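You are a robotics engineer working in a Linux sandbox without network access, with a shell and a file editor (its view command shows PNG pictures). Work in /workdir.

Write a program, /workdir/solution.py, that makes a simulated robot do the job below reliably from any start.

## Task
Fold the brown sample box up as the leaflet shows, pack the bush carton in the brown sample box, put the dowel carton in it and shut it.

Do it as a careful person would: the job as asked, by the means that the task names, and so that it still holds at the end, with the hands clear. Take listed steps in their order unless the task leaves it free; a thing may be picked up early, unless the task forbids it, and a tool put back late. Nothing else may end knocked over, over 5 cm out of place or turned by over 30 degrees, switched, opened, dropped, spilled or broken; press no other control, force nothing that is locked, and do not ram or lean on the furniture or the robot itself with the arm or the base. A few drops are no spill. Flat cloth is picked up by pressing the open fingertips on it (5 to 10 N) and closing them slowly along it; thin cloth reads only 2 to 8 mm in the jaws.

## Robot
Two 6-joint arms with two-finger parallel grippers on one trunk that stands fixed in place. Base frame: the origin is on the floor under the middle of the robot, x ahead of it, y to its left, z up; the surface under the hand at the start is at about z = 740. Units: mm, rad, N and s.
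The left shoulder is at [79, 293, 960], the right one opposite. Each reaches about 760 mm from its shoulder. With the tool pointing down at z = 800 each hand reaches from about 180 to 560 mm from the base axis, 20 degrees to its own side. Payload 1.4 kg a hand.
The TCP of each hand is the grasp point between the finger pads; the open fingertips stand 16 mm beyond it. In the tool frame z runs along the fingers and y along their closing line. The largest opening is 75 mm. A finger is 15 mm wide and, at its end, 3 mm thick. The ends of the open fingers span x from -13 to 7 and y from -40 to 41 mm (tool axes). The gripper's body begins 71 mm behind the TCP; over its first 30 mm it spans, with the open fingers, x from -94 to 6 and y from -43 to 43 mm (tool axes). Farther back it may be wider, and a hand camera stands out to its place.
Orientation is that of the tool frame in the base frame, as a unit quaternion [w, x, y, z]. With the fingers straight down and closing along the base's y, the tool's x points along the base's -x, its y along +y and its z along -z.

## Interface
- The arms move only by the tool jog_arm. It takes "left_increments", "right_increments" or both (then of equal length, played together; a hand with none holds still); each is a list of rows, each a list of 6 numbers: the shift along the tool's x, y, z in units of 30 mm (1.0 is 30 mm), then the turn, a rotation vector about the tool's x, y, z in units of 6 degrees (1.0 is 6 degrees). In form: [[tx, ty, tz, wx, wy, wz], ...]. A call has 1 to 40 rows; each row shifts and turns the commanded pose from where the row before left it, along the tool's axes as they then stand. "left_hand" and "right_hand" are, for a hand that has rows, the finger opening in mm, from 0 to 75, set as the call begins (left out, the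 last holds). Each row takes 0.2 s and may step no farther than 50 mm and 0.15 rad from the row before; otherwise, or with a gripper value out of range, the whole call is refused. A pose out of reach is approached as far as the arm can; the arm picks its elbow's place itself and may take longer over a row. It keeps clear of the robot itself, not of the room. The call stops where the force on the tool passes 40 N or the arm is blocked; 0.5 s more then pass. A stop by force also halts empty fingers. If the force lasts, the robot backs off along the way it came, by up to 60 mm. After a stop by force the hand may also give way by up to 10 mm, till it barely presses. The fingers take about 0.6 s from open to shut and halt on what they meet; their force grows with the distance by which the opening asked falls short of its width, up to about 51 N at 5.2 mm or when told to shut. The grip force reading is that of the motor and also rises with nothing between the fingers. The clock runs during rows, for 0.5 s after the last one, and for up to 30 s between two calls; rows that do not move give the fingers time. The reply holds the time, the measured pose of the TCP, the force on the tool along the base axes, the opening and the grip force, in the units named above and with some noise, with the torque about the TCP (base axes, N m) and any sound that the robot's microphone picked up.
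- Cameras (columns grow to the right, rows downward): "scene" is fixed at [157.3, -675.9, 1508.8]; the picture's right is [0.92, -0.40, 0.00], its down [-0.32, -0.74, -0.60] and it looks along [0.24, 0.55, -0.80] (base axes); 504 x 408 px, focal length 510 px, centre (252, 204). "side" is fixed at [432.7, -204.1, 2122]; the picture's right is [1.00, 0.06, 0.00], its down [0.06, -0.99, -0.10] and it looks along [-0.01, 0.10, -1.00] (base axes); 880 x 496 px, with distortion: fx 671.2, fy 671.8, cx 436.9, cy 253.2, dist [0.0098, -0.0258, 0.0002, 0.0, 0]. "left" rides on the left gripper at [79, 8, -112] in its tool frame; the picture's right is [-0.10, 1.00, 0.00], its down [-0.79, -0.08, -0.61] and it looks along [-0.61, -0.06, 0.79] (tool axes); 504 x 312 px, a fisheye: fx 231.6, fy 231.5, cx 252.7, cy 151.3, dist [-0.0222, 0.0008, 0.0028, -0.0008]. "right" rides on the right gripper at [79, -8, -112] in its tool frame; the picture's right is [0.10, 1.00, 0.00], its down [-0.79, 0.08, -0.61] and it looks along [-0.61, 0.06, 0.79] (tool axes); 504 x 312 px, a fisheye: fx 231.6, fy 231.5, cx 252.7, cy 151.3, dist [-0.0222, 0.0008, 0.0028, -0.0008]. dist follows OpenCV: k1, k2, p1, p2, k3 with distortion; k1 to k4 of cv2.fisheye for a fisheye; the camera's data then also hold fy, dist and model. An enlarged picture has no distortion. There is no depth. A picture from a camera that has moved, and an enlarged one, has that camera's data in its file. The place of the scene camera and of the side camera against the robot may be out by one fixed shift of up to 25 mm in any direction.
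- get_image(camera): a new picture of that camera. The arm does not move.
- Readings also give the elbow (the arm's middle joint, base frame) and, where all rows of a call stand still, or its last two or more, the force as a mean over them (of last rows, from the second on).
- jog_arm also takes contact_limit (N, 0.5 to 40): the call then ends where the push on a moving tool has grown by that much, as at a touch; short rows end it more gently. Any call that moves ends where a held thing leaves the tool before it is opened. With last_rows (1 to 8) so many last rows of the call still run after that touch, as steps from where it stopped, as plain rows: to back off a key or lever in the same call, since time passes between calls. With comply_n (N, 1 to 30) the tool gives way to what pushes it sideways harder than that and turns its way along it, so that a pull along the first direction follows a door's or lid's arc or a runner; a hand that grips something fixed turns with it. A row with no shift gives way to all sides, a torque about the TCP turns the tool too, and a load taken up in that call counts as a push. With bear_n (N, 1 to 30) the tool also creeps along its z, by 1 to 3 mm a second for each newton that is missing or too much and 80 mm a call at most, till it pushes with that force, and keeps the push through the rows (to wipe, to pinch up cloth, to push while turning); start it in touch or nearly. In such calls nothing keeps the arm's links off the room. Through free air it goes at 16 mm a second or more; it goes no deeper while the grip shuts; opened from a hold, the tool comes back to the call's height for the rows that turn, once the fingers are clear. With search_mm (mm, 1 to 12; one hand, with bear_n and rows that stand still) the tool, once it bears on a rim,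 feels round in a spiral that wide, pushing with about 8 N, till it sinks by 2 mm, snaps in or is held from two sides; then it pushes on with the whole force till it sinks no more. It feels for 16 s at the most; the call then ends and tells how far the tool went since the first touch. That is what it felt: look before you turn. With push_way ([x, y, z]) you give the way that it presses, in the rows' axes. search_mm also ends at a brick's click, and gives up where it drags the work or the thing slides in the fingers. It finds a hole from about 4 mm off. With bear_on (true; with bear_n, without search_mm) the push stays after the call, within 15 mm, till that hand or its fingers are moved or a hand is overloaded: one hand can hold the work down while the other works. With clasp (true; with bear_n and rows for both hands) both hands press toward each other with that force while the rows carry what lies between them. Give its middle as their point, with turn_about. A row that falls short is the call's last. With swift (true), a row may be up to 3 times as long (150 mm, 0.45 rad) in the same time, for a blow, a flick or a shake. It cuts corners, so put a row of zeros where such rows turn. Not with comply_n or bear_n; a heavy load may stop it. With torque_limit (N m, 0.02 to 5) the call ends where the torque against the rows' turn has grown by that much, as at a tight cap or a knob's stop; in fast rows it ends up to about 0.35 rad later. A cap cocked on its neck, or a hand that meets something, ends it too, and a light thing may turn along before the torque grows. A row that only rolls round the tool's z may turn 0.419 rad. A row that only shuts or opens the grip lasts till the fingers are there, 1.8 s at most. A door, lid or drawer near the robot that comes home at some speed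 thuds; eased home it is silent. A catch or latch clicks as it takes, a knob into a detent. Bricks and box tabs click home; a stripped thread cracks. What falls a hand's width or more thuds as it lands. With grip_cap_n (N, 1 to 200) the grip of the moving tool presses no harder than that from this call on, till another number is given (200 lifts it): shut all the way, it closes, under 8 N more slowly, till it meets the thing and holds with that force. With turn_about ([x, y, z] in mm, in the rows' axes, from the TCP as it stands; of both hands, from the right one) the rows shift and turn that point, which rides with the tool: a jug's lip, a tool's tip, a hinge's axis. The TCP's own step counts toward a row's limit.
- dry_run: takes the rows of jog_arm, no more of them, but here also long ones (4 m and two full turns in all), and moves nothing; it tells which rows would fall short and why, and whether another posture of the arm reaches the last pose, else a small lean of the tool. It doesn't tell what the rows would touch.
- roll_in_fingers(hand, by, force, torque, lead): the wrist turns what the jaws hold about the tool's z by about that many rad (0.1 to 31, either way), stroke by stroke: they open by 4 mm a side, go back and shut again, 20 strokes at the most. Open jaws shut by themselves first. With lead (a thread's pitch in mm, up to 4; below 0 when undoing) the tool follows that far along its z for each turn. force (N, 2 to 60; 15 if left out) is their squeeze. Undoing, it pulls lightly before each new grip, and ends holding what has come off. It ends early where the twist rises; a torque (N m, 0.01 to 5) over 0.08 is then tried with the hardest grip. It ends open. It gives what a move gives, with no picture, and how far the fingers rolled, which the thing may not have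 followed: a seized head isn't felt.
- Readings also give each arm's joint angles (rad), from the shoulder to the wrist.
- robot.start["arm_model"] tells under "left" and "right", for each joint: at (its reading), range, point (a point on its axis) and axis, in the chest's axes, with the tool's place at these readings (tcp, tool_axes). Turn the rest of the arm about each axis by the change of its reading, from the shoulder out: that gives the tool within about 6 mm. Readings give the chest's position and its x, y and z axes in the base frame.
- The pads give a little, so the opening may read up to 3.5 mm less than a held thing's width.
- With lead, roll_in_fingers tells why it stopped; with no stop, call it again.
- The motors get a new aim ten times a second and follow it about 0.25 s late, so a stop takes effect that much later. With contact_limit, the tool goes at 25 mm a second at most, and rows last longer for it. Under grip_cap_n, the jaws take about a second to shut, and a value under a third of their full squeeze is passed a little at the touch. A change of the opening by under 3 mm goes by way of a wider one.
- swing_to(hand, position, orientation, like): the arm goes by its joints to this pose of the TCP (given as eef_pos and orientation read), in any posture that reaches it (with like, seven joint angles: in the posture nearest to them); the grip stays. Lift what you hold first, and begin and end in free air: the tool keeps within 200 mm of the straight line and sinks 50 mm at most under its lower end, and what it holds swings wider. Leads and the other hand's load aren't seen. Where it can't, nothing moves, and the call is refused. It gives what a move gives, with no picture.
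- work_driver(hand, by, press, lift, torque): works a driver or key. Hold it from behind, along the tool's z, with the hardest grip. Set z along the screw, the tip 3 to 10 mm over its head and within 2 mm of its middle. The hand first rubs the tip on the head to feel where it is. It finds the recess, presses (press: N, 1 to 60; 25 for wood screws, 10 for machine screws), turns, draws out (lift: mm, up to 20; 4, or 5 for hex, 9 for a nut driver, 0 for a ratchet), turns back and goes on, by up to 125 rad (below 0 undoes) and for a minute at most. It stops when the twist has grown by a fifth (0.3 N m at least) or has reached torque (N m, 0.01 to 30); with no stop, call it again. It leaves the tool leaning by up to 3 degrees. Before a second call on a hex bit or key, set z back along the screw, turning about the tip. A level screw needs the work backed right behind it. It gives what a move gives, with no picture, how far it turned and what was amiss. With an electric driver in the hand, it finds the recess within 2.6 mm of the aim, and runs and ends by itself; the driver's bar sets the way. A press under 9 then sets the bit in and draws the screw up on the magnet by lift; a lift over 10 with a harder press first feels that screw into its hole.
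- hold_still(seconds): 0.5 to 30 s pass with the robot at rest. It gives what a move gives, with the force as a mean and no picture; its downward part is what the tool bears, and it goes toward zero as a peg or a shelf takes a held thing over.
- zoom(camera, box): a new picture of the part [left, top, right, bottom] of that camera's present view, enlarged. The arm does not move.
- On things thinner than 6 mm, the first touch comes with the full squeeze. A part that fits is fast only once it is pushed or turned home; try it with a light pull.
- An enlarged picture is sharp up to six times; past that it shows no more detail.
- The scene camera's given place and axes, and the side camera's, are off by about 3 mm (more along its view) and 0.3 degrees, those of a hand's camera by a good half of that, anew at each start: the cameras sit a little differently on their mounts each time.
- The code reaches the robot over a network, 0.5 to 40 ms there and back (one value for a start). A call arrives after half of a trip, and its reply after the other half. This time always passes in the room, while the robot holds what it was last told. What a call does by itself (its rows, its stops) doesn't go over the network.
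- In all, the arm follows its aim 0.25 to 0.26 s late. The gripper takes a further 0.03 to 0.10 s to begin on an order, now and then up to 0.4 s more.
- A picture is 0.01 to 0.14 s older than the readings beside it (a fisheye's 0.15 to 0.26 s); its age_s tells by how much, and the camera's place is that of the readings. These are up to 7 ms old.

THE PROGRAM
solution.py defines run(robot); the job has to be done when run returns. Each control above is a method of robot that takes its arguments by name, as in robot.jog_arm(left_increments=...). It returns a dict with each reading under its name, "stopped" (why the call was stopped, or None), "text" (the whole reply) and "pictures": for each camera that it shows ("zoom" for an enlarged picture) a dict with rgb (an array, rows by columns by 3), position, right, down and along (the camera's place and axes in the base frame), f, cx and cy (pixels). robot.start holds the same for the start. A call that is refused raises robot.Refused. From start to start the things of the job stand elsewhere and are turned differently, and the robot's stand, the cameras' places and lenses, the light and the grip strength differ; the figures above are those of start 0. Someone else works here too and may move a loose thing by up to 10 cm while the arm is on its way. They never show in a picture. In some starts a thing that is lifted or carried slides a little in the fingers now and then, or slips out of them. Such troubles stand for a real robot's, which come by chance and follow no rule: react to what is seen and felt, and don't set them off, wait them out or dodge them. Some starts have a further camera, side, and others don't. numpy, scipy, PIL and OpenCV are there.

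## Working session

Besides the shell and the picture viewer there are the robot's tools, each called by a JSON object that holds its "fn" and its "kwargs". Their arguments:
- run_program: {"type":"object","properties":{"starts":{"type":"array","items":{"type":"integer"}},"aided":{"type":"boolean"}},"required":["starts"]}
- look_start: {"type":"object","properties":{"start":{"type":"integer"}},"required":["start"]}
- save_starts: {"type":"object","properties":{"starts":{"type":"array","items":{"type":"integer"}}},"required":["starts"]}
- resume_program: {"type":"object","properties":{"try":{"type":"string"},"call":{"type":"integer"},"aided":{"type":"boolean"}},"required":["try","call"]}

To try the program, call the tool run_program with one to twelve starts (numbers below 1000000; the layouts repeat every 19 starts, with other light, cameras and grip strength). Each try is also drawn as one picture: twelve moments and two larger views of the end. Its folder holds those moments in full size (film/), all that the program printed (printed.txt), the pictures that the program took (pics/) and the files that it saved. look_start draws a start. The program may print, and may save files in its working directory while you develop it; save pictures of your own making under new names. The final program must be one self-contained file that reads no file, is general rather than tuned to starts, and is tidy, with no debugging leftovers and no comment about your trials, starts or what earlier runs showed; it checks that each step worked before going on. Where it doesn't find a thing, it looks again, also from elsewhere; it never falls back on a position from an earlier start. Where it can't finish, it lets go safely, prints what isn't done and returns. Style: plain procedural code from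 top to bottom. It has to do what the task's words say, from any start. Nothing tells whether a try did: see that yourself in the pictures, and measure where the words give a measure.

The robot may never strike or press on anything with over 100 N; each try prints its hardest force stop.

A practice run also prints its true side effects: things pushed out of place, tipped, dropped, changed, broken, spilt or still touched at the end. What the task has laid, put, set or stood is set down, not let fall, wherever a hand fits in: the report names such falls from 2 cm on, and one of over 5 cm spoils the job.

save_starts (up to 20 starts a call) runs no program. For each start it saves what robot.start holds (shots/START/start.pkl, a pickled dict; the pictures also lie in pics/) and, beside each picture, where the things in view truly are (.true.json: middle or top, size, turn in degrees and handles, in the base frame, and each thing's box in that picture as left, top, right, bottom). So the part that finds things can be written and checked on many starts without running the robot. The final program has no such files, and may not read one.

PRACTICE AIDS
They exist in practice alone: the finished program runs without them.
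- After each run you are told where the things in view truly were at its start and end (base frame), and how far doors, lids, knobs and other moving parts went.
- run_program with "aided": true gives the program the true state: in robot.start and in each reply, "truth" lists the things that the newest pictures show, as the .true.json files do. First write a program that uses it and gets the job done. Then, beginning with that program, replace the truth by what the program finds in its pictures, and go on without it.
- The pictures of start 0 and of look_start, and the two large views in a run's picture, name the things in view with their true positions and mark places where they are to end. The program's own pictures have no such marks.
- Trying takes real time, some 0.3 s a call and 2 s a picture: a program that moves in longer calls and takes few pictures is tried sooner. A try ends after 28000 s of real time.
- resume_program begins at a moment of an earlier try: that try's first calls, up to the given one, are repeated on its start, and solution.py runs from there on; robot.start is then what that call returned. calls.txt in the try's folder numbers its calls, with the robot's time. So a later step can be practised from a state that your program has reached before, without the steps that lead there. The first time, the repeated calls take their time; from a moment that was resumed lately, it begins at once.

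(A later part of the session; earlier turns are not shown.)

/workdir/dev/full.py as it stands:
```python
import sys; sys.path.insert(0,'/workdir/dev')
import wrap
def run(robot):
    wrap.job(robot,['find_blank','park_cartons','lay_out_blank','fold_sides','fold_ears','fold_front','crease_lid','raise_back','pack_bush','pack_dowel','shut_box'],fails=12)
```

```bash
cd /workdir/dev/parts; cat d_fold.py
```

```text
# ---------------------------------------------------------------- folding
# A crease that is held at an angle springs back to about 0.63 * (angle - 10), so each panel is folded too far.

# Panels that are raised from the table. name: (hand, width, places along the crease and sides for the camera)
CREASES = {'far side': ('right', 55.3, ((-30, 1), (-30, -1), (-10, 1), (-10, -1))),
           'near side': ('right', 55.3, ((40, 1), (40, -1), (55, 1), (55, -1))),
           'inner': ('left', 53.7, ((20, 1), (-20, -1), (0, 1), (0, -1))),
           'far wing': ('right', 47.2, ((-220, 1), (-220, -1))),
           'near wing': ('right', 47.2, ((220, 1), (220, -1))),
           'flap': ('right', 46.7, ((35, 1), (-35, -1)))}
# The left hand's way across the front wall's crease; the lean lets the gripper's body bear on the wall.
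FRONT_WAY = (-22, 48, 1)


def springs_back_to(angle):
    return 0.63 * (angle - 10)


def needed_for(rest_angle):
    return rest_angle / 0.63 + 10


def fingertips(hand, crease, way):
    """(x, z) of the inner and of the outer fingertip in the crease's frame."""
    width = reading(hand, 'width')
    return apply(inv(crease) @ where(hand), [inner_tip(way, width), inner_tip(way, -width)])[:, ::2]


def way_across(name, stances, leans=(0, 15, 25, -15)):
    """The tool's lean, its place along the crease and the camera's side, such that these stances are reached."""
    hand, _, places = CREASES[name]
    crease = crease_frame(name)
    return choose(hand, lambda *way: [astride(crease, way, *stance) for stance in stances],
                  [(lean, *place) for lean in leans for place in places])


def lift(name, leans):
    """Squeeze the panel between its edge and a fingertip anchored at the crease, and roll it up about that tip.
    The crease is stiffest at about 15 degrees; there the hand presses hardest, shoves inward and tightens."""
    hand, width, _ = CREASES[name]
    way, _ = way_across(name, [(42, 50, 0, 0, 7), (0, 63, 0, 75), (0, 60, 0, 0, 18), (25, 50, 0, 0, 11)], leans)
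    crease, angle = crease_frame(name), S.angles[name]
    extent = width * np.cos(np.radians(angle))

    def stance(*numbers):
        return astride(crease, way, *numbers)

    def both_down(x, z, press=0, share=0):
        return stance(-np.degrees(2.5 / extent), extent + 9, x, z, press, share)
    travel({hand: stance(0, extent + 9, -4, 75)[0]}, {hand: extent + 9})
    move({hand: both_down(-4, 9)}, step=15, still=1)
    trim(hand)
    move({hand: [both_down(-4, 3), both_down(-4, 2, 4)]}, step=3)
    x, z = fingertips(hand, crease, way)[0]
    move({hand: both_down(x, z, 17, 0.6)})
    for opening in extent + 1 - 3.2 * np.arange(4):
        fingers(hand, opening)
        if reading(hand, 'gripper_force') > 4:
            break
    x = fingertips(hand, crease, way)[0, 0]
    for roll, press, shove, squeeze in ((0, 20, 1, 0), (6, 20, 4, 12), (14, 20, 4, 12), (25, 17.5, 3, 11),
                                        (33, 14, 2, 9), (42, 11, 1, 6)):
        if reading(hand, 'gripper_force') < squeeze:
            opening, x = opening - 3.2, x + 1
        move({hand: stance(roll, opening + 2, x, z, press, 1, shove)}, {hand: opening}, turn=3.5)
        reached = roll + np.degrees(np.arccos(min(1, (reading(hand, 'width') + 2) / width))) - 6
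        slipped = angle < 15 and roll > 10 and reading(hand, 'gripper_force') < 1.5
        if slipped or reached > 78:
            break
    if not slipped:
        wait(3)
    x = fingertips(hand, crease, way)[0, 0]
    move({hand: stance(roll, 70, x - 5, 2.5, 4)}, {hand: 70}, still=1)
    S.bias[hand] = np.zeros(6)
    move({hand: [stance(roll, 70, x - 5, 8), stance(0.7 * roll, 70, x - 13, 20), stance(0, 70, x - 17, 80)]})
    S.angles[name] = max(angle, springs_back_to(reached))


def bend(name, most):
    """Pinch the half-raised panel upright, and roll it on over the crease as far as the arm can."""
    hand, width, _ = CREASES[name]
    crease, extent = crease_frame(name), width * np.cos(np.radians(S.angles[name]))

    def pinch(roll, depth, press=0):
        return roll, 0, -depth * np.sin(np.radians(roll)), 1.5 + depth * np.cos(np.radians(roll)), press
    for roll in most - np.arange(0, 20, 5):
        way, spare = way_across(name, [pinch(roll, 17, 6), (0, 0, extent / 2, 80), pinch(0, 15, 2),
                                       pinch(roll / 2, 16, 3)])
        if spare > -8:
            break

    def stance(*numbers):
        return astride(crease, way, *numbers)
    travel({hand: stance(0, 0, extent / 2 + 1, 82)[0]}, {hand: extent + 22})
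    move({hand: stance(0, 0, extent / 2 + 1, 16.5)}, step=15)
    move({hand: stance(*pinch(0, 15, 2))}, {hand: 0}, 15, step=5, still=4)
    move({hand: [stance(*pinch(roll / 2, 16, 3)), stance(*pinch(roll, 17, 6))]}, {hand: 0}, 25, turn=4.5)
    wait(7)
    S.angles[name] = max(S.angles[name], springs_back_to(85 + roll))
    back = min(S.angles[name] - 87, -3)
    move({hand: stance(*pinch(max(back, -15), 16, 1))}, turn=6)
    fingers(hand, 45 - back, FULL_GRIP)
    move({hand: stance(0, 0, -back / 2, 85)})


def flatten(name, angle):
    """Anchor one fingertip well inside a standing panel, and close the other finger down on it."""
    hand, width, _ = CREASES[name]
    crease, x = crease_frame(name), -width - 8
    way, _ = way_across(name, [(8, 75, x, 80), (8, 75, x, 2, 12), (30, 60, x, 2, 12)])

    def stance(*numbers):
        return astride(crease, way, *numbers)
    travel({hand: stance(6, 75, x + 12, 80)[0]}, {hand: 75})
    move({hand: [stance(6, 75, x + 12, 30), stance(8, 75, x, 10), stance(8, 75, x, 2, 12)]}, step=15)
    for roll, opening in ((10, width + 18), (13, width + 13), (21, width + 9)):
        move({hand: stance(roll, opening, x - 2, 2, 12)}, {hand: opening}, turn=4.5)
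    for opening in (width + 5, width - 5, 35, 30, 25, 21, 17, 13):
        move({hand: stance(30, opening, x - 3, 2, 12)}, {hand: opening}, turn=4.5)
        inner, outer = fingertips(hand, crease, way)
        if np.degrees(np.arctan2(outer[1] - inner[1] + 3, outer[0])) > angle - 2:
            break
    wait(7)
    S.angles[name] = max(S.angles[name], springs_back_to(angle))
    for opening in (opening + 12, opening / 2 + 43, 75):
        move({hand: stance(30, opening, x + 2, 2, 8)}, {hand: opening})
    move({hand: [stance(15, 75, x + 5, 8), stance(6, 75, x + 14, 30), stance(0, 75, x + 16, 85)]}, step=15)


def inspect(name):
    """Look at a panel from the side on which its edge stands out against the table."""
    hand = CREASES[name][0]
    stance = (0, 0, 45 if S.angles[name] < 55 else -35, 90)
    way, _ = way_across(name, [stance, (0, 60, 0, 0, 14)])
    find_box(hand, astride(crease_frame(name), way, *stance)[0], name)


def raise_panel(name, station, wanted, roll=0, least=None):
    """Work on a panel until it rests at the wanted angle, or at the least where flattening gains no more.
    roll is how far the hand may lie over."""
    rest(OTHER[CREASES[name][0]])
    aim, leans, smooth = 90, (0, 15, -15, 25), True
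    for _ in range(36):
        if not attempt(inspect, name):
            continue
        angle = S.angles[name]
        if angle >= wanted:
            return True
        if not near_station(station, 20 if smooth else 12, 5):
            bring_to(station)
            rest(OTHER[CREASES[name][0]])
            smooth = True
        elif angle < 30 or not roll:
            smooth = attempt(lift, name, leans)
            leans = leans if S.angles[name] > angle + 8 else leans[1:] + leans[:1]
        elif angle < 66:
            smooth = attempt(bend, name, roll)
        else:
            smooth = attempt(flatten, name, needed_for(aim))
            aim, wanted = min(aim + 2, 96), max(wanted - 1.5, least)
    return False


def fold_sides():
    return (raise_panel('far side', FAR_SIDE_STATION, 82, 55, 77) and bring_to(NEAR_SIDE_STATION)
            and raise_panel('near side', NEAR_SIDE_STATION, 82, 45, 77))


def hold_down(hand, T, force):
    """Press the blank on the table with the closed fingertips."""
    travel({hand: raised(T, 70)}, {hand: 0})
    move({hand: [raised(T, 8), push(T, (0, 0, -force))]}, step=20)


def lift_off(hand):
    T = S.goal[hand][0]
    move({hand: [raised(T, 4), raised(T, 70)]})


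def fold_ear(hand, name, angle):
    """Fork the ear from above and twist it round its upright crease."""
    side = PANELS[name][0]
    outward, end = np.sign(PANELS[name][3].mean(0))
    box, start, standing = on_table(*S.place), S.angles[name], S.angles[side]

    def fork(way, ear, wall=85, up=0):
        camera, pitch = way
        x, z = np.array([0, end * camera, 0]), np.array([-outward, 0, 0])
        R = spin(x=end * max(0, 20 - ear)) @ spin(z=outward * end * pitch) @ np.array([x, np.cross(z, x), z]).T
        frame = box @ panel_frames({side: wall, name: ear})[name]
        return raised(frame @ at(R, (outward * 120.8, end * (116.8 + 1.5 * camera), 1.5)), up)

    def path(*way):
        return [fork(way, start, standing, 64)] + [fork(way, a) for a in np.linspace(start, angle, 6)]
    way, _ = choose(hand, path, [(-1, 0), (1, 20), (-1, 15), (1, 30), (-1, -15), (1, 10), (-1, 30), (1, 40)])
    travel({hand: fork(way, start, standing, 64)}, {hand: 36})
    move({hand: fork(way, start, standing)}, step=20)
    fingers(hand, 4)
    move({hand: [fork(way, a) for a in np.linspace(start + 10, angle, 10)]})
    wait(7)
    S.angles[name] = springs_back_to(angle)
    move({hand: [fork(way, a) for a in np.linspace(angle - 10, S.angles[name], 5)]}, {hand: 12})
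    fingers(hand, 20)
    move({hand: fork(way, S.angles[name], up=64)})


def look_along(hand, y, z, *unsure):
    """Look at the box from over its middle line, from the hand's own end."""
    find_box(hand, on_table(*S.place) @ at(facing(90 if hand == 'right' else -90), (0, y, z)), *unsure)


def fold_ear_pair(end, hand, spot, angle):
    """Fold both ears at one end, while the other hand holds the blank at a spot near its other end."""
    holder, names = OTHER[hand], [f'near {end} ear', f'far {end} ear']

    def fold(name):
        p = apply(on_table(*S.place), spot)
        way, _ = way_to_press(holder, [p], 12, product((32, 22), (0, 35, -35)))
        hold_down(holder, leaning(holder, p, *way), 12)
        fold_ear(hand, name, angle)
        lift_off(holder)
    rest(holder)
    for _ in range(7):
        if not attempt(look_along, hand, -110 * np.sign(spot[1]), 105, *names, *SIDES):
            continue
        waiting = [name for name in names if S.angles[name] < 65]
        if not waiting:
            return True
        if near_station(FRONT_STATION, 20, 5):
            attempt(fold, waiting[0])
        else:
            bring_to(FRONT_STATION)
    return False


def fold_ears():
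    """The inner wall gets its first crease in between, while the front ears are still out of the way."""
    return (bring_to(FRONT_STATION) and fold_ear_pair('back', 'right', (0, -170, 2), 155)
            and raise_panel('inner', FRONT_STATION, 26) and fold_ear_pair('front', 'left', (0, 220, 2), 140))


def at_front(*numbers):
    return astride(crease_frame('front'), FRONT_WAY, *numbers)


def sweep_front():
    """Raise the front wall: first by the inner wall that stands up at its end, then from underneath."""
    def sweep(*spots):
        move({'left': [at_front(roll, 0, x, z, 0, 1, shove) for roll, x, z, shove in spots]}, step=12)
    sweep((-30, 132, 7, 0), (-32, 106, 7, 0), (-42, 98, 6, 0), (-42, 78, 6, 1), (-42, 68, 30, 1), (-40, 50, 52, 1),
          (-38, 33, 58, 1.5))
    wait(4)
    sweep((-42, 70, 50, 0), (-42, 90, 25, 0), (-42, 85, 7, 0), (-42, 60, 7, 0), (-42, 46, 24, 1), (-40, 31, 38, 1),
          (-34, 14, 43, 1.5), (-28, 2, 43, 2))
    wait(6)


def cage_front():
    """Fork the front wall and fold the inner wall down over the ears. False if it got away.
    It takes two strokes: a fresh crease would pull the front wall inward and so swing the ears into its way."""
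    def fork(roll):
        return at_front(-roll, 43, 8.5 - roll / 8 - 43 * np.cos(np.radians(roll)), 42 + 43 * np.sin(np.radians(roll)))
    move({'left': [at_front(-24, 0, 3, 60, 0, 1, 1), at_front(-20, 0, 0, 73, 0, 1, 1), at_front(-15, 0, -14, 80)]},
         step=10)
    move({'left': at_front(-15, 60, -14, 80)}, {'left': 60}, step=10, still=1)
    move({'left': at_front(-45, 60, -17, 80)}, turn=5)
    move({'left': fork(50)}, {'left': 43}, step=4)
    move({'left': [fork(roll) for roll in (36, 24, 12, 0)]}, turn=4)
    wait(6)
    move({'left': [fork(roll) for roll in (12, 24, 40)]}, turn=4, still=2)
    move({'left': [fork(roll) for roll in (24, 12, 0)]}, turn=4)
    for press in (4, 8, 12, 16):
        move({'left': at_front(0, 43, -37, 24, press)}, step=8, still=1)
        x, z = fingertips('left', crease_frame('front'), FRONT_WAY)[0]
        if x > -26 or z < 43:
            break
    return x < -26 and z < 54


def lock_front():
    """Squeeze the two walls together, and rock the tabs into their slots with the gripper's body on the wall."""
    def bear(force, roll=0):
        return push(at_front(roll, 10, -8.5, 15)[0], (0, 0, -force), (-90, 0, -71))
    for opening in (33, 30, 27, 27, 27):
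        move({'left': at_front(0, 10, -8.5, 13, 4)}, {'left': 0}, step=8, still=4)
        if not 12 < reading('left', 'width') < 32:
            break
        move({'left': at_front(0, opening, 3 - opening, 12, 4)}, {'left': opening}, step=8, still=2)
    heard = ''
    for _ in range(3 if 6 < reading('left', 'width') < 12 else 0):
        move({'left': bear(0)}, {'left': 7.5}, still=3)
        move({'left': bear(20)}, still=4)
        for roll in (4, -3, 6, -3, 0):
            move({'left': bear(20, roll)}, turn=3, still=2)
            heard += S.reply['text']
        move({'left': bear(20)}, {'left': 16}, still=4)
        heard += S.reply['text']
        move({'left': bear(0)})
        heard += S.reply['text']
        if heard.count('click') >= 2:
            return True
    return False


def roll_front():
    """Roll the front wall over the ears while the right hand holds the floor down. True if both tabs clicked."""
    travel({'left': at_front(-30, 0, 137, 70)[0]}, {'left': 0})
    hold_down('right', on_table(*S.place) @ at(facing(90, -42), (0, 45, 2)), 14)
    sweep_front()
    caged = cage_front()
    locked = caged and lock_front()
    move({'left': at_front(0, 60, -45, 14 if caged else 60)}, {'left': 60}, still=2)
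    move({'left': at_front(-15, 60, -45, 135)})
    lift_off('right')
    return locked


def fold_front():
    for _ in range(4):
        if bring_to(FRONT_STATION, 20, 5) and attempt(roll_front):
            S.angles.update({'near side': 89, 'far side': 89, 'near front ear': 90, 'far front ear': 90,
                             'front': 90, 'top': 80, 'inner': 100})
        else:
            S.angles.update(front=50, top=2, inner=48)
        rest('right')
        if attempt(look_along, 'left', -110, 125, 'front') and S.angles['front'] > 82:
            return True
    return False


def crease_lid():
    """The lid's wings and flap can only be creased while the lid lies on the table."""
    return (raise_panel('far wing', FRONT_STATION, 86.5, 60, 85) and bring_to(NEAR_WING_STATION)
            and raise_panel('near wing', NEAR_WING_STATION, 86.5, 46, 85) and bring_to(LID_STATION, 20, 5)
            and raise_panel('flap', LID_STATION, 38))
```

```bash
cd /workdir/dev/parts; cat e_shut.py z_run.py; cmp /workdir/solution.py /workdir/dev/full.py
```

```text
# ---------------------------------------------------------------- packing and shutting

def poke(y, z, roll, offset, force=(0, 0)):
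    """Over the box's middle line, the hand rolled toward the front. The point that lies offset mm toward the front
    from between the fingertips is at (y, z), and exerts the force along y and z."""
    box, tip = on_table(*S.place), (0, offset, 16)
    return push(box @ at(facing(0, 0, roll), (0, y, z), tip), box[:3, :3] @ (0, *force), tip)


def left_tip(offset):
    """(y, z) of that point of the left hand."""
    return apply(inv(on_table(*S.place)) @ where('left'), (0, offset, 16))[1:]


def behind_lid(back, lid, lean=45, out=115):
    """Closed fingertips on the lid's outside, so far out from its crease, with the hinges at these angles."""
    return poke(*apply(panel_frames({'back': back, 'lid': lid})['lid'], (0, 131.7 + out, 0))[1:], -lean, 3)


def on_flap(back, lid, flap):
    """(y, z) of the spot on the flap's outside on which a fingertip pushes."""
    return apply(panel_frames({'back': back, 'lid': lid, 'flap': flap})['flap'], (0, 274.8 + 27, 0))[1:]


def see_box(*unsure):
    """Look at the folded box from over its front, with the left hand."""
    rest('right')
    find_box('left', poke(-110, 125, 15, 0)[0], *unsure)


def lift_lid():
    """Hold the floor down, pinch the flap, and lift the lid by it till the back wall's crease has given way."""
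    start, flap = S.angles['back'], min(S.angles['flap'], 46)

    def pinch(back, out=22):
        frame = panel_frames({'back': back, 'flap': flap})['flap']
        return poke(*apply(frame, (0, 274.8 + out, 1.5))[1:], back + flap - 90, 0)
    travel({'right': pinch(start, 85)[0]}, {'right': 28})
    hold_down('left', poke(15, 2, 20, 0)[0], 14)
    move({'right': pinch(start)}, step=12)
    fingers('right', 0, 20)
    if reading('right', 'width') > 1:
        move({'right': [pinch(back) for back in np.linspace(start + 8, 56, 6)]}, step=15)
        wait(3)
        S.angles['back'] = springs_back_to(42)
        move({'right': [pinch(40), pinch(30), pinch(S.angles['back'])]}, step=15)
    fingers('right', 30, FULL_GRIP)
    move({'right': pinch(S.angles['back'], 85)})
    lift_off('left')


def push_back_up():
    """Hold the floor down, slip the other hand under the lid, and push the back wall upright."""
    travel({'right': poke(335, 110, -45, 3)[0]}, {'right': 0})
    hold_down('left', poke(-10, 2, 20, 0)[0], 14)
    move({'right': [poke(320, 30, -45, 3), poke(255, 25, -45, 3)]}, step=20)
    rising = [behind_lid(back, 0, 45, 125 if back < 50 else 115) for back in range(25, 80, 10)]
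    move({'right': rising + [behind_lid(85, 0, 40), behind_lid(90, 12, 35)]}, step=15)
    wait(7)
    move({'right': [behind_lid(back, 0) for back in (80, 70, 60, 50, 40)] + [poke(290, 110, -45, 3)]})
    lift_off('left')
    S.angles['back'] = springs_back_to(80)


def raise_back():
    for _ in range(8):
        if not attempt(see_box, 'back'):
            continue
        if S.angles['back'] > 33:
            return True
        if near_station(LID_STATION, 22, 6):
            attempt(push_back_up if S.angles['back'] > 10 else lift_lid)
        else:
            bring_to(LID_STATION)
    return False


def slot_in_box(x, y=-2):
    return place_of(on_table(*S.place) @ pose(spin(z=90), (x, y, 0)))


def reach_in_box(name):
    """How far the carton reaches toward the box's walls; 1 where it would begin to hinder the wings or the flap."""
    corners = (np.indices((2, 2, 1)).reshape(3, -1).T - (0.5, 0.5, 0)) * CARTONS[name]
    corners = apply(inv(on_table(*S.place)) @ on_table(*S.cartons[name]), corners)
    return abs((corners[:, :2] - (0, 6)) / (81, 65)).max()


def put_in(name, x):
    """Take a carton up, look at the box once more, and set the carton down in it, x from its middle."""
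    rest('right')
    if not holding('left'):
        options = [(way_to_carry('left', (S.cartons[name], slot_in_box(x) + (0, 0, turn)), (0, -8, 8, -14, 14)), turn)
                   for turn in (0, 180)]
        (way, spare), turn = max(options, key=lambda option: (min(option[0][1], 3), -abs(option[0][0][1])))
        if spare < 0:
            if near_station(LID_STATION, 10, 4):
                move_carton(name)
            else:
                bring_to(LID_STATION, 10, 4)
            return False
        S.carry = way, np.array([0, 0, turn])
        if not pick('left', name, way, 3 if reach_in_box(name) < 1.3 else 0):
            return False
    way, turn = S.carry
    move({'left': raised(S.goal['left'][0], TABLE + 100 - S.goal['left'][0][2, 3])})
    find_box('left', over_carton(slot_in_box(x, -45) + turn, way, 100))
    travel({'left': over_carton(slot_in_box(x) + turn, way, 80)})
    if not holding('left'):
        seek_carton(name)
        return False
    set_down('left', name, slot_in_box(x) + turn, way, 3)
    see_carton('left', name, S.goal['left'][0])
    return reach_in_box(name) < 1


def pack(name, x):
    for _ in range(8):
        if attempt(put_in, name, x):
            return True
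    return False


def pack_bush():
    return pack('bush', -35)


def pack_dowel():
    return pack('dowel', 35)


def swing_lid():
    """The left hand keeps the box from sliding while the right pushes the lid more than half shut, and holds it."""
    back, lid = S.angles['back'], S.angles['lid']
    travel({'right': poke(300, 130, -45, 3)[0], 'left': poke(-110, 70, 50, 0)[0]}, {hand: 0 for hand in HANDS})
    move({'left': [poke(-92, 50, 50, 0), poke(-80, 49, 50, 0)]}, step=10)
    move({'right': [behind_lid(a, lid) for a in np.linspace(back - 15, 85, 6)] + [behind_lid(90, max(12, lid), 35)]
          + [behind_lid(90, a, 40 - a / 4, 100) for a in (25, 40) if a > lid] + [behind_lid(90, 55, 26, 100)]}, step=15)
    move({'left': [poke(-150, 60, 50, 0), poke(-140, 170, 25, 22.5)], 'right': behind_lid(90, 55, 45, 85)})
    S.angles.update(back=90, lid=54)


def stand_behind():
    """Anchor the right fingertips on the table behind the back wall. The box will come to rest against them."""
    travel({'right': poke(70, 150, -45, 3)[0]}, {'right': 0})
    travel({'right': poke(99, 90, -18, 0)[0]})
    move({'right': poke(86, 14, -18, 0)}, step=15, still=1)
    trim('right')
    move({'right': [poke(82, 6, -18, 0), poke(82, 1, -18, 0, (0, -14))]}, step=5)
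    box = on_table(*S.place)
    S.place = place_of(box @ pose(p=(0, apply(inv(box) @ where('right'), TIP)[1] - 82, 0)))


def fold_flap_in(start):
    """Push the flap toward the lid's crease till it points behind the front wall, and lower it there.
    It is folded no farther than it must be, since only its spring will keep the lid shut."""
    for lid, flap in ((62, start + 10), (63, 74), (64, 86), (67, 97), (72, 104), (76, 106), (80, 102)):
        p = on_flap(85, lid, flap)
        y, z = ((81.3, 56.5) - p) / np.linalg.norm((81.3, 56.5) - p)
        force = 0.075 * max(0, flap - start)
        move({'left': poke(*p, 25, 22.5, (force * y + z, force * z - y))}, step=8)
        if np.linalg.norm(left_tip(22.5) - p) > 22:
            raise RuntimeError('the lid does not go down')
        trim('left', 0.8)


def tuck_lid():
    """One left fingertip folds the flap in behind the front wall; the other then presses the lid down."""
    if S.angles['back'] < 75 or S.angles['lid'] < 45:
        swing_lid()
    travel({'left': poke(-140, 170, 25, 22.5)[0]}, {'left': 45}, still=1)
    if not look('left', 'lid', 'flap') or S.angles['lid'] < 44:
        raise RuntimeError('the lid has not swung over')
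    back, lid, flap = S.angles['back'], S.angles['lid'], np.clip(S.angles['flap'], 30, 62)
    move({'left': poke(*on_flap(back, lid, flap) + (-3, 15), 25, 22.5)})
    move({'left': poke(*on_flap(back, lid + 3, flap + 7), 25, 22.5, (0, -1.5))}, step=8)
    stand_behind()
    fold_flap_in(flap)
    S.bias['left'] = np.zeros(6)
    move({'left': poke(-19, 79, 11, -22.5, (1, -3))}, step=5, turn=3.5)
    move({'left': poke(-20, 77, 8, -37.5, (0, -3))}, {'left': 75}, step=6)
    move({'left': [poke(-23, 68, 3, -37.5, (0, -4)), poke(-26, 57, 0, -37.5, (0, -8))]}, step=6, turn=3.5)
    if left_tip(-37.5)[1] > 68:
        raise RuntimeError('the flap does not go in')
    wait(10)
    S.bias['right'] = np.zeros(6)
    move({'right': [poke(83, 6, -18, 0), poke(110, 70, -22, 0)]})
    move({'left': [poke(-26, 58, 0, -37.5, (0, -2)), poke(-26, 66, 0, -37.5)]}, step=3)
    move({'left': poke(-30, 130, 4, -37.5)}, step=15)
    S.angles.update(back=90, lid=91, flap=88)


def press_lid():
    hold_down('left', poke(-45, 57, 0, 0)[0], 6)
    wait(8)
    lift_off('left')
    S.angles.update(back=90, lid=91)


def shut_box():
    for _ in range(9):
        if not attempt(see_box, 'lid', 'back', 'flap', 'lid'):
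            continue
        ajar = 180 - S.angles['back'] - S.angles['lid']
        if S.angles['back'] > 80 and ajar < 6:
            return True
        if S.angles['back'] > 80 and ajar < 14:
            attempt(press_lid)
        elif near_station(LID_STATION, 55, 12):
            attempt(tuck_lid)
        else:
            bring_to(LID_STATION)
    return False
# ---------------------------------------------------------------- the job

STEPS = ((find_blank, 'find the flat box'),
         (park_cartons, 'move the cartons out of the way'),
         (lay_out_blank, 'lay the flat box out'),
         (fold_sides, 'raise the sides'),
         (fold_ears, 'fold the ears in'),
         (fold_front, 'roll the front wall over and lock it'),
         (crease_lid, 'crease the wings and the flap'),
         (raise_back, 'raise the back wall'),
         (pack_bush, 'pack the bush carton'),
         (pack_dowel, 'pack the dowel carton'),
         (shut_box, 'shut the lid'))


def begin(robot):
    S.robot, S.reply, S.start = robot, robot.start, {key: robot.start[key] for key in ('arm_model', 'chest position')}
    S.grey, S.angles, S.held = {}, dict.fromkeys(PANELS, 0), dict.fromkeys(HANDS)
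    load_arms(1)


def put_back(hand):
    """Set a carton that is still in the fingers down where it was taken from."""
    name, way, floor = S.held[hand], *S.taken
    travel({hand: over_carton(S.cartons[name], way, 85)})
    set_down(hand, name, S.cartons[name], way, floor)


def run(robot):
    begin(robot)
    for number, (step, _) in enumerate(STEPS):
        if not attempt(step):
            print('Not done:', '; '.join(words for _, words in STEPS[number:]))
            break
    else:
        print('The box is folded, packed and shut.')
    for hand in HANDS:
        if holding(hand):
            attempt(put_back, hand)
        attempt(rest, hand)
```

{"fn": "run_program", "kwargs": {"starts": [68,72,73,74,75,76,77,78,79,80,81,82], "aided": true}}

```text
start 68: the program ran to its end; ended at 1274 s after 743 calls; force stops 0; side effects: none; picture: runs/088_start68/film.png
truly, at the start (base frame, mm): brown sample box middle [403.0, -283.0, 741.0], turned -168.0 degrees; bush carton middle [516.0, 273.0, 748.0], turned 172.0 degrees; brown sample box inside top [403.0, -284.0, 743.0], turned -168.0 degrees; dowel carton middle [452.0, 110.0, 748.0], turned 70.0 degrees; brown sample box right front ear middle [266.0, -207.0, 741.0], turned to -0.0 degrees (shut 90.0, open 0.0); brown sample box right side middle [286.0, -307.0, 741.0], turned to -0.0 degrees (shut 90.0, open 0.0); brown sample box front wall middle [382.0, -181.0, 741.0], turned to -0.0 degrees (shut 90.0, open 0.0); brown sample box wall top middle [375.0, -150.0, 741.0], turned to -0.0 degrees (shut 90.0, open 0.0); brown sample box inner wall middle [369.0, -121.0, 741.0], turned to -0.0 degrees (shut 90.0, open 0.0); brown sample box right back ear middle [308.0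, -408.0, 741.0], turned to 0.0 degrees (shut 90.0, open 0.0); brown sample box back wall middle [424.0, -385.0, 741.0], turned to -0.0 degrees (shut 90.0, open 0.0); brown sample box left front ear middle [499.0, -158.0, 741.0], turned to -0.0 degrees (shut 90.0, open 0.0); brown sample box left side middle [520.0, -258.0, 741.0], turned to -0.0 degrees (shut 90.0, open 0.0); brown sample box right lid wing middle [340.0, -507.0, 741.0], turned to 0.0 degrees (shut 90.0, open 0.0); brown sample box left back ear middle [541.0, -359.0, 741.0], turned to 0.0 degrees (shut 90.0, open 0.0); brown sample box lid middle [445.0, -482.0, 741.0], turned to 0.0 degrees (shut 90.0, open 0.0)
truly, at the end (base frame, mm): brown sample box middle [379.0, -11.0, 741.0], turned 177.0 degrees; bush carton middle [413.0, -13.0, 751.0], turned 87.0 degrees; brown sample box inside top [379.0, -13.0, 743.0], turned 177.0 degrees; dowel carton middle [345.0, -5.0, 751.0], turned -94.0 degrees; brown sample box wall top middle [383.0, 62.0, 797.0], turned to 77.1 degrees (shut 90.0, open 0.0); brown sample box front wall middle [383.0, 66.0, 769.0], turned to 89.6 degrees (shut 90.0, open 0.0); brown sample box inner wall middle [383.0, 59.0, 771.0], turned to 101.9 degrees (shut 90.0, open 0.0); brown sample box lid flap middle [382.0, 54.0, 769.0], turned to 85.9 degrees (shut 90.0, open 0.0); brown sample box right front ear middle [321.0, 66.0, 769.0], turned to 89.6 degrees (shut 90.0, open 0.0); brown sample box left front ear middle [445.0, 59.0, 769.0], turned to 89.6 degrees (shut 90.0, open 0.0); brown sample box lid middle [378.0, -18.0, 794.0], turned to 94.0 degrees (shut 90.0, open 0.0); brown sample box right lid wing middle [291.0, -10.0, 773.0], turned to 88.7 degrees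 (shut 90.0, open 0.0); brown sample box right side middle [287.0, -6.0, 769.0], turned to 89.6 degrees (shut 90.0, open 0.0); brown sample box left lid wing middle [466.0, -20.0, 773.0], turned to 88.1 degrees (shut 90.0, open 0.0); brown sample box left side middle [470.0, -16.0, 769.0], turned to 89.6 degrees (shut 90.0, open 0.0); brown sample box back wall middle [374.0, -88.0, 769.0], turned to 87.8 degrees (shut 90.0, open 0.0)
truly, parts that move: brown sample box right front ear turns from 90 (shut) to 0 (open) degrees: -0 at the start, -4.6 to 135.7 on the way, 89.6 at the end; brown sample box right side turns from 90 (shut) to 0 (open) degrees: -0 at the start, -0 to 136.9 on the way, 89.6 at the end; brown sample box front wall turns from 90 (shut) to 0 (open) degrees: -0 at the start, -0.8 to 91.4 on the way, 89.6 at the end; brown sample box wall top turns from 90 (shut) to 0 (open) degrees: -0 at the start, -1.1 to 78.8 on the way, 77.1 at the end; brown sample box inner wall turns from 90 (shut) to 0 (open) degrees: -0 at the start, -0.1 to 125 on the way, 101.9 at the end; brown sample box right back ear turns from 90 (shut) to 0 (open) degrees: 0 at the start, -4.6 to 150.8 on the way, 89.5 at the end; brown sample box back wall turns from 90 (shut) to 0 (open) degrees: -0 at the start, -0.6 to 90.4 on the way, 87.8 at the end; brown sample box left front ear turns from 90 (shut) to 0 (open) degrees: -0 at the start, -11.4 to 139.1 on the way, 89.6 at the end
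== find_blank True call 12 t8 [ 403 -283  192]
move_carton: the bush carton does not go down
== park_cartons True call 42 t48 [ 403 -283  192]
== lay_out_blank True call 81 t110 [338 -41 180]
== fold_sides True call 257 t390 [419 -24 173]
== fold_ears True call 377 t625 [374 -22 175]
  [408] ['roll_front', 'lock_front'] heard: click, click
== fold_front True call 414 t716 [374 -21 176]
== crease_lid True call 653 t1108 [379 -10 177]
== raise_back True call 681 t1172 [379 -10 177]
== pack_bush True call 696 t1192 [379 -10 177]
== pack_dowel True call 711 t1213 [379 -10 177]
== shut_box True call 743 t1274 [379 -11 177]
wall 1342 near side:90 far side:90 near front ear:90 far front ear:90 front:90 top:77 inner:102 back:88 lid:94 near wing:89 far wing:88 flap:86

start 72: the program ran to its end; ended at 1172 s after 679 calls; force stops 1, the hardest at 40 N; side effects: none; picture: runs/088_start72/film.png
truly, at the start (base frame, mm): brown sample box middle [425.0, -182.0, 741.0], turned -12.0 degrees; bush carton middle [401.0, 164.0, 748.0], turned 53.0 degrees; brown sample box inside top [425.0, -181.0, 743.0], turned -12.0 degrees; dowel carton middle [608.0, 138.0, 748.0], turned -26.0 degrees; brown sample box left side middle [308.0, -158.0, 741.0], turned to -0.0 degrees (shut 90.0, open 0.0); brown sample box left back ear middle [330.0, -57.0, 741.0], turned to 0.0 degrees (shut 90.0, open 0.0); brown sample box left front ear middle [287.0, -258.0, 741.0], turned to -0.0 degrees (shut 90.0, open 0.0); brown sample box back wall middle [446.0, -80.0, 741.0], turned to -0.0 degrees (shut 90.0, open 0.0); brown sample box front wall middle [403.0, -284.0, 741.0], turned to -0.0 degrees (shut 90.0, open 0.0); brown sample box wall top middle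 [397.0, -314.0, 741.0], turned to -0.0 degrees (shut 90.0, open 0.0); brown sample box inner wall middle [391.0, -344.0, 741.0], turned to -0.0 degrees (shut 90.0, open 0.0); brown sample box right side middle [541.0, -207.0, 741.0], turned to -0.0 degrees (shut 90.0, open 0.0); brown sample box left lid wing middle [362.0, 42.0, 741.0], turned to 0.0 degrees (shut 90.0, open 0.0); brown sample box lid middle [467.0, 17.0, 741.0], turned to 0.0 degrees (shut 90.0, open 0.0); brown sample box right back ear middle [562.0, -107.0, 741.0], turned to 0.0 degrees (shut 90.0, open 0.0); brown sample box right front ear middle [520.0, -307.0, 741.0], turned to -0.0 degrees (shut 90.0, open 0.0)
truly, at the end (base frame, mm): brown sample box middle [377.0, 11.0, 741.0], turned 3.0 degrees; bush carton middle [409.0, 7.0, 751.0], turned 93.0 degrees; brown sample box inside top [377.0, 13.0, 743.0], turned 3.0 degrees; dowel carton middle [343.0, 2.0, 751.0], turned -87.0 degrees; brown sample box wall top middle [380.0, -62.0, 797.0], turned to 78.7 degrees (shut 90.0, open 0.0); brown sample box front wall middle [380.0, -66.0, 769.0], turned to 89.6 degrees (shut 90.0, open 0.0); brown sample box inner wall middle [380.0, -59.0, 771.0], turned to 100.4 degrees (shut 90.0, open 0.0); brown sample box lid flap middle [380.0, -55.0, 767.0], turned to 87.1 degrees (shut 90.0, open 0.0); brown sample box left front ear middle [318.0, -65.0, 769.0], turned to 89.6 degrees (shut 90.0, open 0.0); brown sample box right front ear middle [443.0, -59.0, 769.0], turned to 89.6 degrees (shut 90.0, open 0.0); brown sample box lid middle [376.0, 16.0, 793.0], turned to 93.0 degrees (shut 90.0, open 0.0); brown sample box left lid wing middle [290.0, 10.0, 772.0], turned to 91.1 degrees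 (shut 90.0, open 0.0); brown sample box right lid wing middle [464.0, 18.0, 772.0], turned to 88.1 degrees (shut 90.0, open 0.0); brown sample box left side middle [285.0, 6.0, 769.0], turned to 89.6 degrees (shut 90.0, open 0.0); brown sample box right side middle [468.0, 16.0, 769.0], turned to 89.6 degrees (shut 90.0, open 0.0); brown sample box back wall middle [373.0, 88.0, 769.0], turned to 89.6 degrees (shut 90.0, open 0.0)
truly, parts that move: brown sample box left side turns from 90 (shut) to 0 (open) degrees: -0 at the start, -0 to 140 on the way, 89.6 at the end; brown sample box left back ear turns from 90 (shut) to 0 (open) degrees: 0 at the start, -8.1 to 150.7 on the way, 89.6 at the end; brown sample box left front ear turns from 90 (shut) to 0 (open) degrees: -0 at the start, -7.9 to 136.2 on the way, 89.6 at the end; brown sample box back wall turns from 90 (shut) to 0 (open) degrees: -0 at the start, -1.1 to 90.4 on the way, 89.6 at the end; brown sample box front wall turns from 90 (shut) to 0 (open) degrees: -0 at the start, -1.2 to 92.5 on the way, 89.6 at the end; brown sample box wall top turns from 90 (shut) to 0 (open) degrees: -0 at the start, -0.8 to 79.4 on the way, 78.7 at the end; brown sample box inner wall turns from 90 (shut) to 0 (open) degrees: -0 at the start, -0.1 to 124 on the way, 100.4 at the end; brown sample box right side turns from 90 (shut) to 0 (open) degrees: -0 at the start, -0 to 139.9 on the way, 89.6 at the end
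== find_blank True call 12 t8 [425 182 192]
== park_cartons True call 80 t122 [425 182 192]
== lay_out_blank True call 119 t179 [342 -33 180]
== fold_sides True call 244 t376 [393 -22 175]
== fold_ears True call 349 t586 [371 -26 177]
  [381] ['roll_front', 'lock_front'] heard: click, click
== fold_front True call 388 t681 [371 -26 177]
  [473] ['attempt', 'lift'] stopped in row 2 (left hand): the force on the tool passed its limit at 40 N (the readings are from after the stop); the commanded pose is now the measured one
lift: stopped in row 2 (left hand): the force on the tool passed its limit at 40 N (the readings are from after the stop); the commanded pose is now the measured one
== crease_lid True call 585 t1002 [376 -11 177]
== raise_back True call 613 t1066 [376 -12 177]
== pack_bush True call 630 t1088 [376 -12 177]
== pack_dowel True call 647 t1112 [376 -12 177]
== shut_box True call 679 t1172 [377 -11 177]
wall 1227 far side:90 near side:90 far front ear:90 near front ear:90 front:90 top:79 inner:100 back:90 lid:93 far wing:88 near wing:91 flap:87

start 73: the program ran to its end; ended at 1322 s after 742 calls; force stops 1, the hardest at 40 N; side effects: none; picture: runs/088_start73/film.png
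truly, at the start (base frame, mm): brown sample box middle [335.0, -211.0, 741.0], turned 158.0 degrees; bush carton middle [443.0, 118.0, 748.0], turned -102.0 degrees; brown sample box inside top [335.0, -212.0, 743.0], turned 158.0 degrees; dowel carton middle [605.0, 48.0, 748.0], turned 36.0 degrees; brown sample box back wall middle [295.0, -307.0, 741.0], turned to -0.0 degrees (shut 90.0, open 0.0); brown sample box left side middle [445.0, -256.0, 741.0], turned to -0.0 degrees (shut 90.0, open 0.0); brown sample box front wall middle [375.0, -114.0, 741.0], turned to -0.0 degrees (shut 90.0, open 0.0); brown sample box left back ear middle [406.0, -351.0, 741.0], turned to 0.0 degrees (shut 90.0, open 0.0); brown sample box right side middle [225.0, -165.0, 741.0], turned to -0.0 degrees (shut 90.0, open 0.0); brown sample box left front ear middle [484.0, -162.0, 741.0], turned to -0.0 degrees (shut 90.0, open 0.0); brown sample box wall top middle [387.0, -86.0, 741.0], turned to -0.0 degrees (shut 90.0, open 0.0); brown sample box right back ear middle [186.0, -260.0, 741.0], turned to 0.0 degrees (shut 90.0, open 0.0); brown sample box inner wall middle [398.0, -58.0, 741.0], turned to -0.0 degrees (shut 90.0, open 0.0); brown sample box lid middle [257.0, -399.0, 741.0], turned to 0.0 degrees (shut 90.0, open 0.0); brown sample box right front ear middle [264.0, -71.0, 741.0], turned to -0.0 degrees (shut 90.0, open 0.0); brown sample box left lid wing middle [356.0, -443.0, 741.0], turned to 0.0 degrees (shut 90.0, open 0.0)
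truly, at the end (base frame, mm): brown sample box middle [380.0, -7.0, 741.0], turned 176.0 degrees; bush carton middle [413.0, -9.0, 751.0], turned 86.0 degrees; brown sample box inside top [380.0, -9.0, 743.0], turned 176.0 degrees; dowel carton middle [345.0, -4.0, 751.0], turned -94.0 degrees; brown sample box wall top middle [385.0, 66.0, 797.0], turned to 77.0 degrees (shut 90.0, open 0.0); brown sample box front wall middle [385.0, 70.0, 769.0], turned to 89.6 degrees (shut 90.0, open 0.0); brown sample box inner wall middle [384.0, 63.0, 771.0], turned to 102.0 degrees (shut 90.0, open 0.0); brown sample box lid flap middle [384.0, 59.0, 767.0], turned to 86.0 degrees (shut 90.0, open 0.0); brown sample box right front ear middle [322.0, 70.0, 769.0], turned to 89.6 degrees (shut 90.0, open 0.0); brown sample box left front ear middle [447.0, 62.0, 769.0], turned to 89.6 degrees (shut 90.0, open 0.0); brown sample box lid middle [379.0, -13.0, 793.0], turned to 94.0 degrees (shut 90.0, open 0.0); brown sample box right lid wing middle [293.0, -5.0, 772.0], turned to 89.7 degrees (shut 90.0, open 0.0); brown sample box right side middle [288.0, -1.0, 769.0], turned to 89.6 degrees (shut 90.0, open 0.0); brown sample box left lid wing middle [467.0, -16.0, 772.0], turned to 88.1 degrees (shut 90.0, open 0.0); brown sample box left side middle [471.0, -13.0, 769.0], turned to 89.6 degrees (shut 90.0, open 0.0); brown sample box back wall middle [375.0, -84.0, 769.0], turned to 88.7 degrees (shut 90.0, open 0.0)
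truly, parts that move: brown sample box back wall turns from 90 (shut) to 0 (open) degrees: -0 at the start, -0.4 to 90.5 on the way, 88.7 at the end; brown sample box left side turns from 90 (shut) to 0 (open) degrees: -0 at the start, -0 to 143.4 on the way, 89.6 at the end; brown sample box front wall turns from 90 (shut) to 0 (open) degrees: -0 at the start, -0.3 to 91.2 on the way, 89.6 at the end; brown sample box left back ear turns from 90 (shut) to 0 (open) degrees: 0 at the start, -15.3 to 151.7 on the way, 89.5 at the end; brown sample box right side turns from 90 (shut) to 0 (open) degrees: -0 at the start, -0 to 141.7 on the way, 89.6 at the end; brown sample box left front ear turns from 90 (shut) to 0 (open) degrees: -0 at the start, -15 to 138.8 on the way, 89.6 at the end; brown sample box wall top turns from 90 (shut) to 0 (open) degrees: -0 at the start, -8.7 to 80.3 on the way, 77 at the end; brown sample box right back ear turns from 90 (shut) to 0 (open) degrees: 0 at the start, -11.7 to 152 on the way, 89.5 at the end
== find_blank True call 12 t8 [ 335 -211  158]
== park_cartons True call 41 t56 [ 335 -211  158]
== lay_out_blank True call 69 t95 [336 -42 179]
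== fold_sides True call 205 t309 [386 -18 176]
== fold_ears True call 327 t547 [366 -20 176]
  [406] ['roll_front', 'lock_front'] heard: click, click
== fold_front True call 413 t783 [368 -16 178]
  [437] ['attempt', 'lift'] stopped in row 2 (right hand): the force on the tool passed its limit at 40 N (the readings are from after the stop); the commanded pose is now the measured one
lift: stopped in row 2 (right hand): the force on the tool passed its limit at 40 N (the readings are from after the stop); the commanded pose is now the measured one
== crease_lid True call 652 t1159 [380  -2 177]
== raise_back True call 680 t1222 [380  -2 177]
== pack_bush True call 695 t1241 [380  -2 177]
== pack_dowel True call 710 t1262 [380  -2 177]
== shut_box True call 742 t1322 [380  -7 176]
wall 1381 near side:90 far side:90 near front ear:90 far front ear:90 front:90 top:77 inner:102 back:89 lid:94 near wing:90 far wing:88 flap:86

start 74: the program ran to its end; ended at 1454 s after 852 calls; force stops 4, the hardest at 42 N; side effects: none; picture: runs/088_start74/film.png
truly, at the start (base frame, mm): brown sample box middle [346.0, -152.0, 741.0], turned -156.0 degrees; bush carton middle [570.0, 213.0, 748.0], turned -19.0 degrees; brown sample box inside top [346.0, -153.0, 743.0], turned -156.0 degrees; dowel carton middle [610.0, 92.0, 748.0], turned -178.0 degrees; brown sample box back wall middle [388.0, -247.0, 741.0], turned to -0.0 degrees (shut 90.0, open 0.0); brown sample box right side middle [237.0, -200.0, 741.0], turned to -0.0 degrees (shut 90.0, open 0.0); brown sample box right back ear middle [279.0, -294.0, 741.0], turned to 0.0 degrees (shut 90.0, open 0.0); brown sample box left side middle [455.0, -103.0, 741.0], turned to -0.0 degrees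 (shut 90.0, open 0.0); brown sample box front wall middle [303.0, -56.0, 741.0], turned to -0.0 degrees (shut 90.0, open 0.0); brown sample box left back ear middle [496.0, -197.0, 741.0], turned to 0.0 degrees (shut 90.0, open 0.0); brown sample box lid middle [428.0, -337.0, 741.0], turned to 0.0 degrees (shut 90.0, open 0.0); brown sample box wall top middle [291.0, -28.0, 741.0], turned to -0.0 degrees (shut 90.0, open 0.0); brown sample box right front ear middle [195.0, -106.0, 741.0], turned to -0.0 degrees (shut 90.0, open 0.0); brown sample box right lid wing middle [331.0, -384.0, 741.0], turned to 0.0 degrees (shut 90.0, open 0.0); brown sample box left front ear middle [413.0, -9.0, 741.0], turned to -0.0 degrees (shut 90.0, open 0.0); brown sample box inner wall middle [279.0, 0.0, 741.0], turned to -0.0 degrees (shut 90.0, open 0.0)
truly, at the end (base frame, mm): brown sample box middle [381.0, -20.0, 741.0], turned 176.0 degrees; bush carton middle [414.0, -17.0, 751.0], turned -94.0 degrees; brown sample box inside top [381.0, -22.0, 743.0], turned 176.0 degrees; dowel carton middle [348.0, -16.0, 751.0], turned 86.0 degrees; brown sample box wall top middle [385.0, 53.0, 797.0], turned to 79.8 degrees (shut 90.0, open 0.0); brown sample box front wall middle [385.0, 57.0, 769.0], turned to 89.6 degrees (shut 90.0, open 0.0); brown sample box inner wall middle [385.0, 49.0, 771.0], turned to 99.3 degrees (shut 90.0, open 0.0); brown sample box lid flap middle [385.0, 45.0, 767.0], turned to 86.4 degrees (shut 90.0, open 0.0); brown sample box right front ear middle [323.0, 57.0, 769.0], turned to 89.6 degrees (shut 90.0, open 0.0); brown sample box left front ear middle [447.0, 49.0, 769.0], turned to 89.6 degrees (shut 90.0, open 0.0); brown sample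 box lid middle [380.0, -26.0, 793.0], turned to 93.6 degrees (shut 90.0, open 0.0); brown sample box right lid wing middle [293.0, -18.0, 772.0], turned to 88.1 degrees (shut 90.0, open 0.0); brown sample box right side middle [289.0, -14.0, 769.0], turned to 89.6 degrees (shut 90.0, open 0.0); brown sample box left lid wing middle [468.0, -29.0, 772.0], turned to 88.5 degrees (shut 90.0, open 0.0); brown sample box left side middle [472.0, -26.0, 769.0], turned to 89.6 degrees (shut 90.0, open 0.0); brown sample box back wall middle [376.0, -97.0, 769.0], turned to 89.0 degrees (shut 90.0, open 0.0)
truly, parts that move: brown sample box back wall turns from 90 (shut) to 0 (open) degrees: -0 at the start, -1.6 to 90.5 on the way, 89 at the end; brown sample box right side turns from 90 (shut) to 0 (open) degrees: -0 at the start, -0 to 135.7 on the way, 89.6 at the end; brown sample box right back ear turns from 90 (shut) to 0 (open) degrees: 0 at the start, -2.5 to 150.6 on the way, 89.6 at the end; brown sample box left side turns from 90 (shut) to 0 (open) degrees: -0 at the start, -0 to 141.6 on the way, 89.6 at the end; brown sample box front wall turns from 90 (shut) to 0 (open) degrees: -0 at the start, -0.6 to 93.1 on the way, 89.6 at the end; brown sample box left back ear turns from 90 (shut) to 0 (open) degrees: 0 at the start, -11.3 to 153.7 on the way, 89.6 at the end; brown sample box lid turns from 90 (shut) to 0 (open) degrees: 0 at the start, -0.7 to 93.6 on the way, 93.6 at the end; brown sample box wall top turns from 90 (shut) to 0 (open) degrees: -0 at the start, -0.5 to 81.4 on the way, 79.8 at the end
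 passed its limit at 40 N (the readings are from after the stop); the commanded pose is now the measured one
move_carton: stopped in row 5 (left hand): the force on the tool passed its limit at 40 N (the readings are from after the stop); the commanded pose is now the measured one
== park_cartons True call 50 t64 [ 346 -152  204]
== lay_out_blank True call 80 t104 [329 -56 184]
  [204] ['attempt', 'lift'] stopped in row 2 (right hand): the force on the tool passed its limit at 42 N (the readings are from after the stop); the commanded pose is now the measured one
lift: stopped in row 2 (right hand): the force on the tool passed its limit at 42 N (the readings are from after the stop); the commanded pose is now the measured one
  [233] ['attempt', 'lift'] stopped in row 3 (right hand): the force on the tool passed its limit at 40 N (the readings are from after the stop); the commanded pose is now the measured one
lift: stopped in row 3 (right hand): the force on the tool passed its limit at 40 N (the readings are from after the stop); the commanded pose is now the measured one
glance: the right hand cannot reach its goal
  [239] ['attempt', 'retreat'] right hand out of reach, approached as far as the arm can: row 1 (row 1: joint 4 at its end (1 is at the shoulder); short by 22.0 mm and 0.0 rad)
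could not draw back: a row fell short
  [241] ['attempt', 'retreat'] right hand out of reach, approached as far as the arm can: row 2 (row 2: joint 4 at its end (1 is at the shoulder); short by 9.0 mm and 0.0 rad)
could not draw back: a row fell short
== fold_sides True call 301 t444 [413 -28 173]
== fold_ears True call 426 t688 [371 -29 176]
  [483] ['roll_front', 'lock_front'] heard: click, click
== fold_front True call 490 t854 [372 -29 176]
  [524] ['attempt', 'lift'] stopped in row 2 (right hand): the force on the tool passed its limit at 40 N (the readings are from after the stop); the commanded pose is now the measured one
lift: stopped in row 2 (right hand): the force on the tool passed its limit at 40 N (the readings are from after the stop); the commanded pose is now the measured one
== crease_lid True call 762 t1290 [379 -14 177]
== raise_back True call 790 t1354 [380 -14 177]
== pack_bush True call 805 t1373 [380 -14 177]
== pack_dowel True call 820 t1394 [380 -14 177]
== shut_box True call 852 t1454 [381 -20 176]
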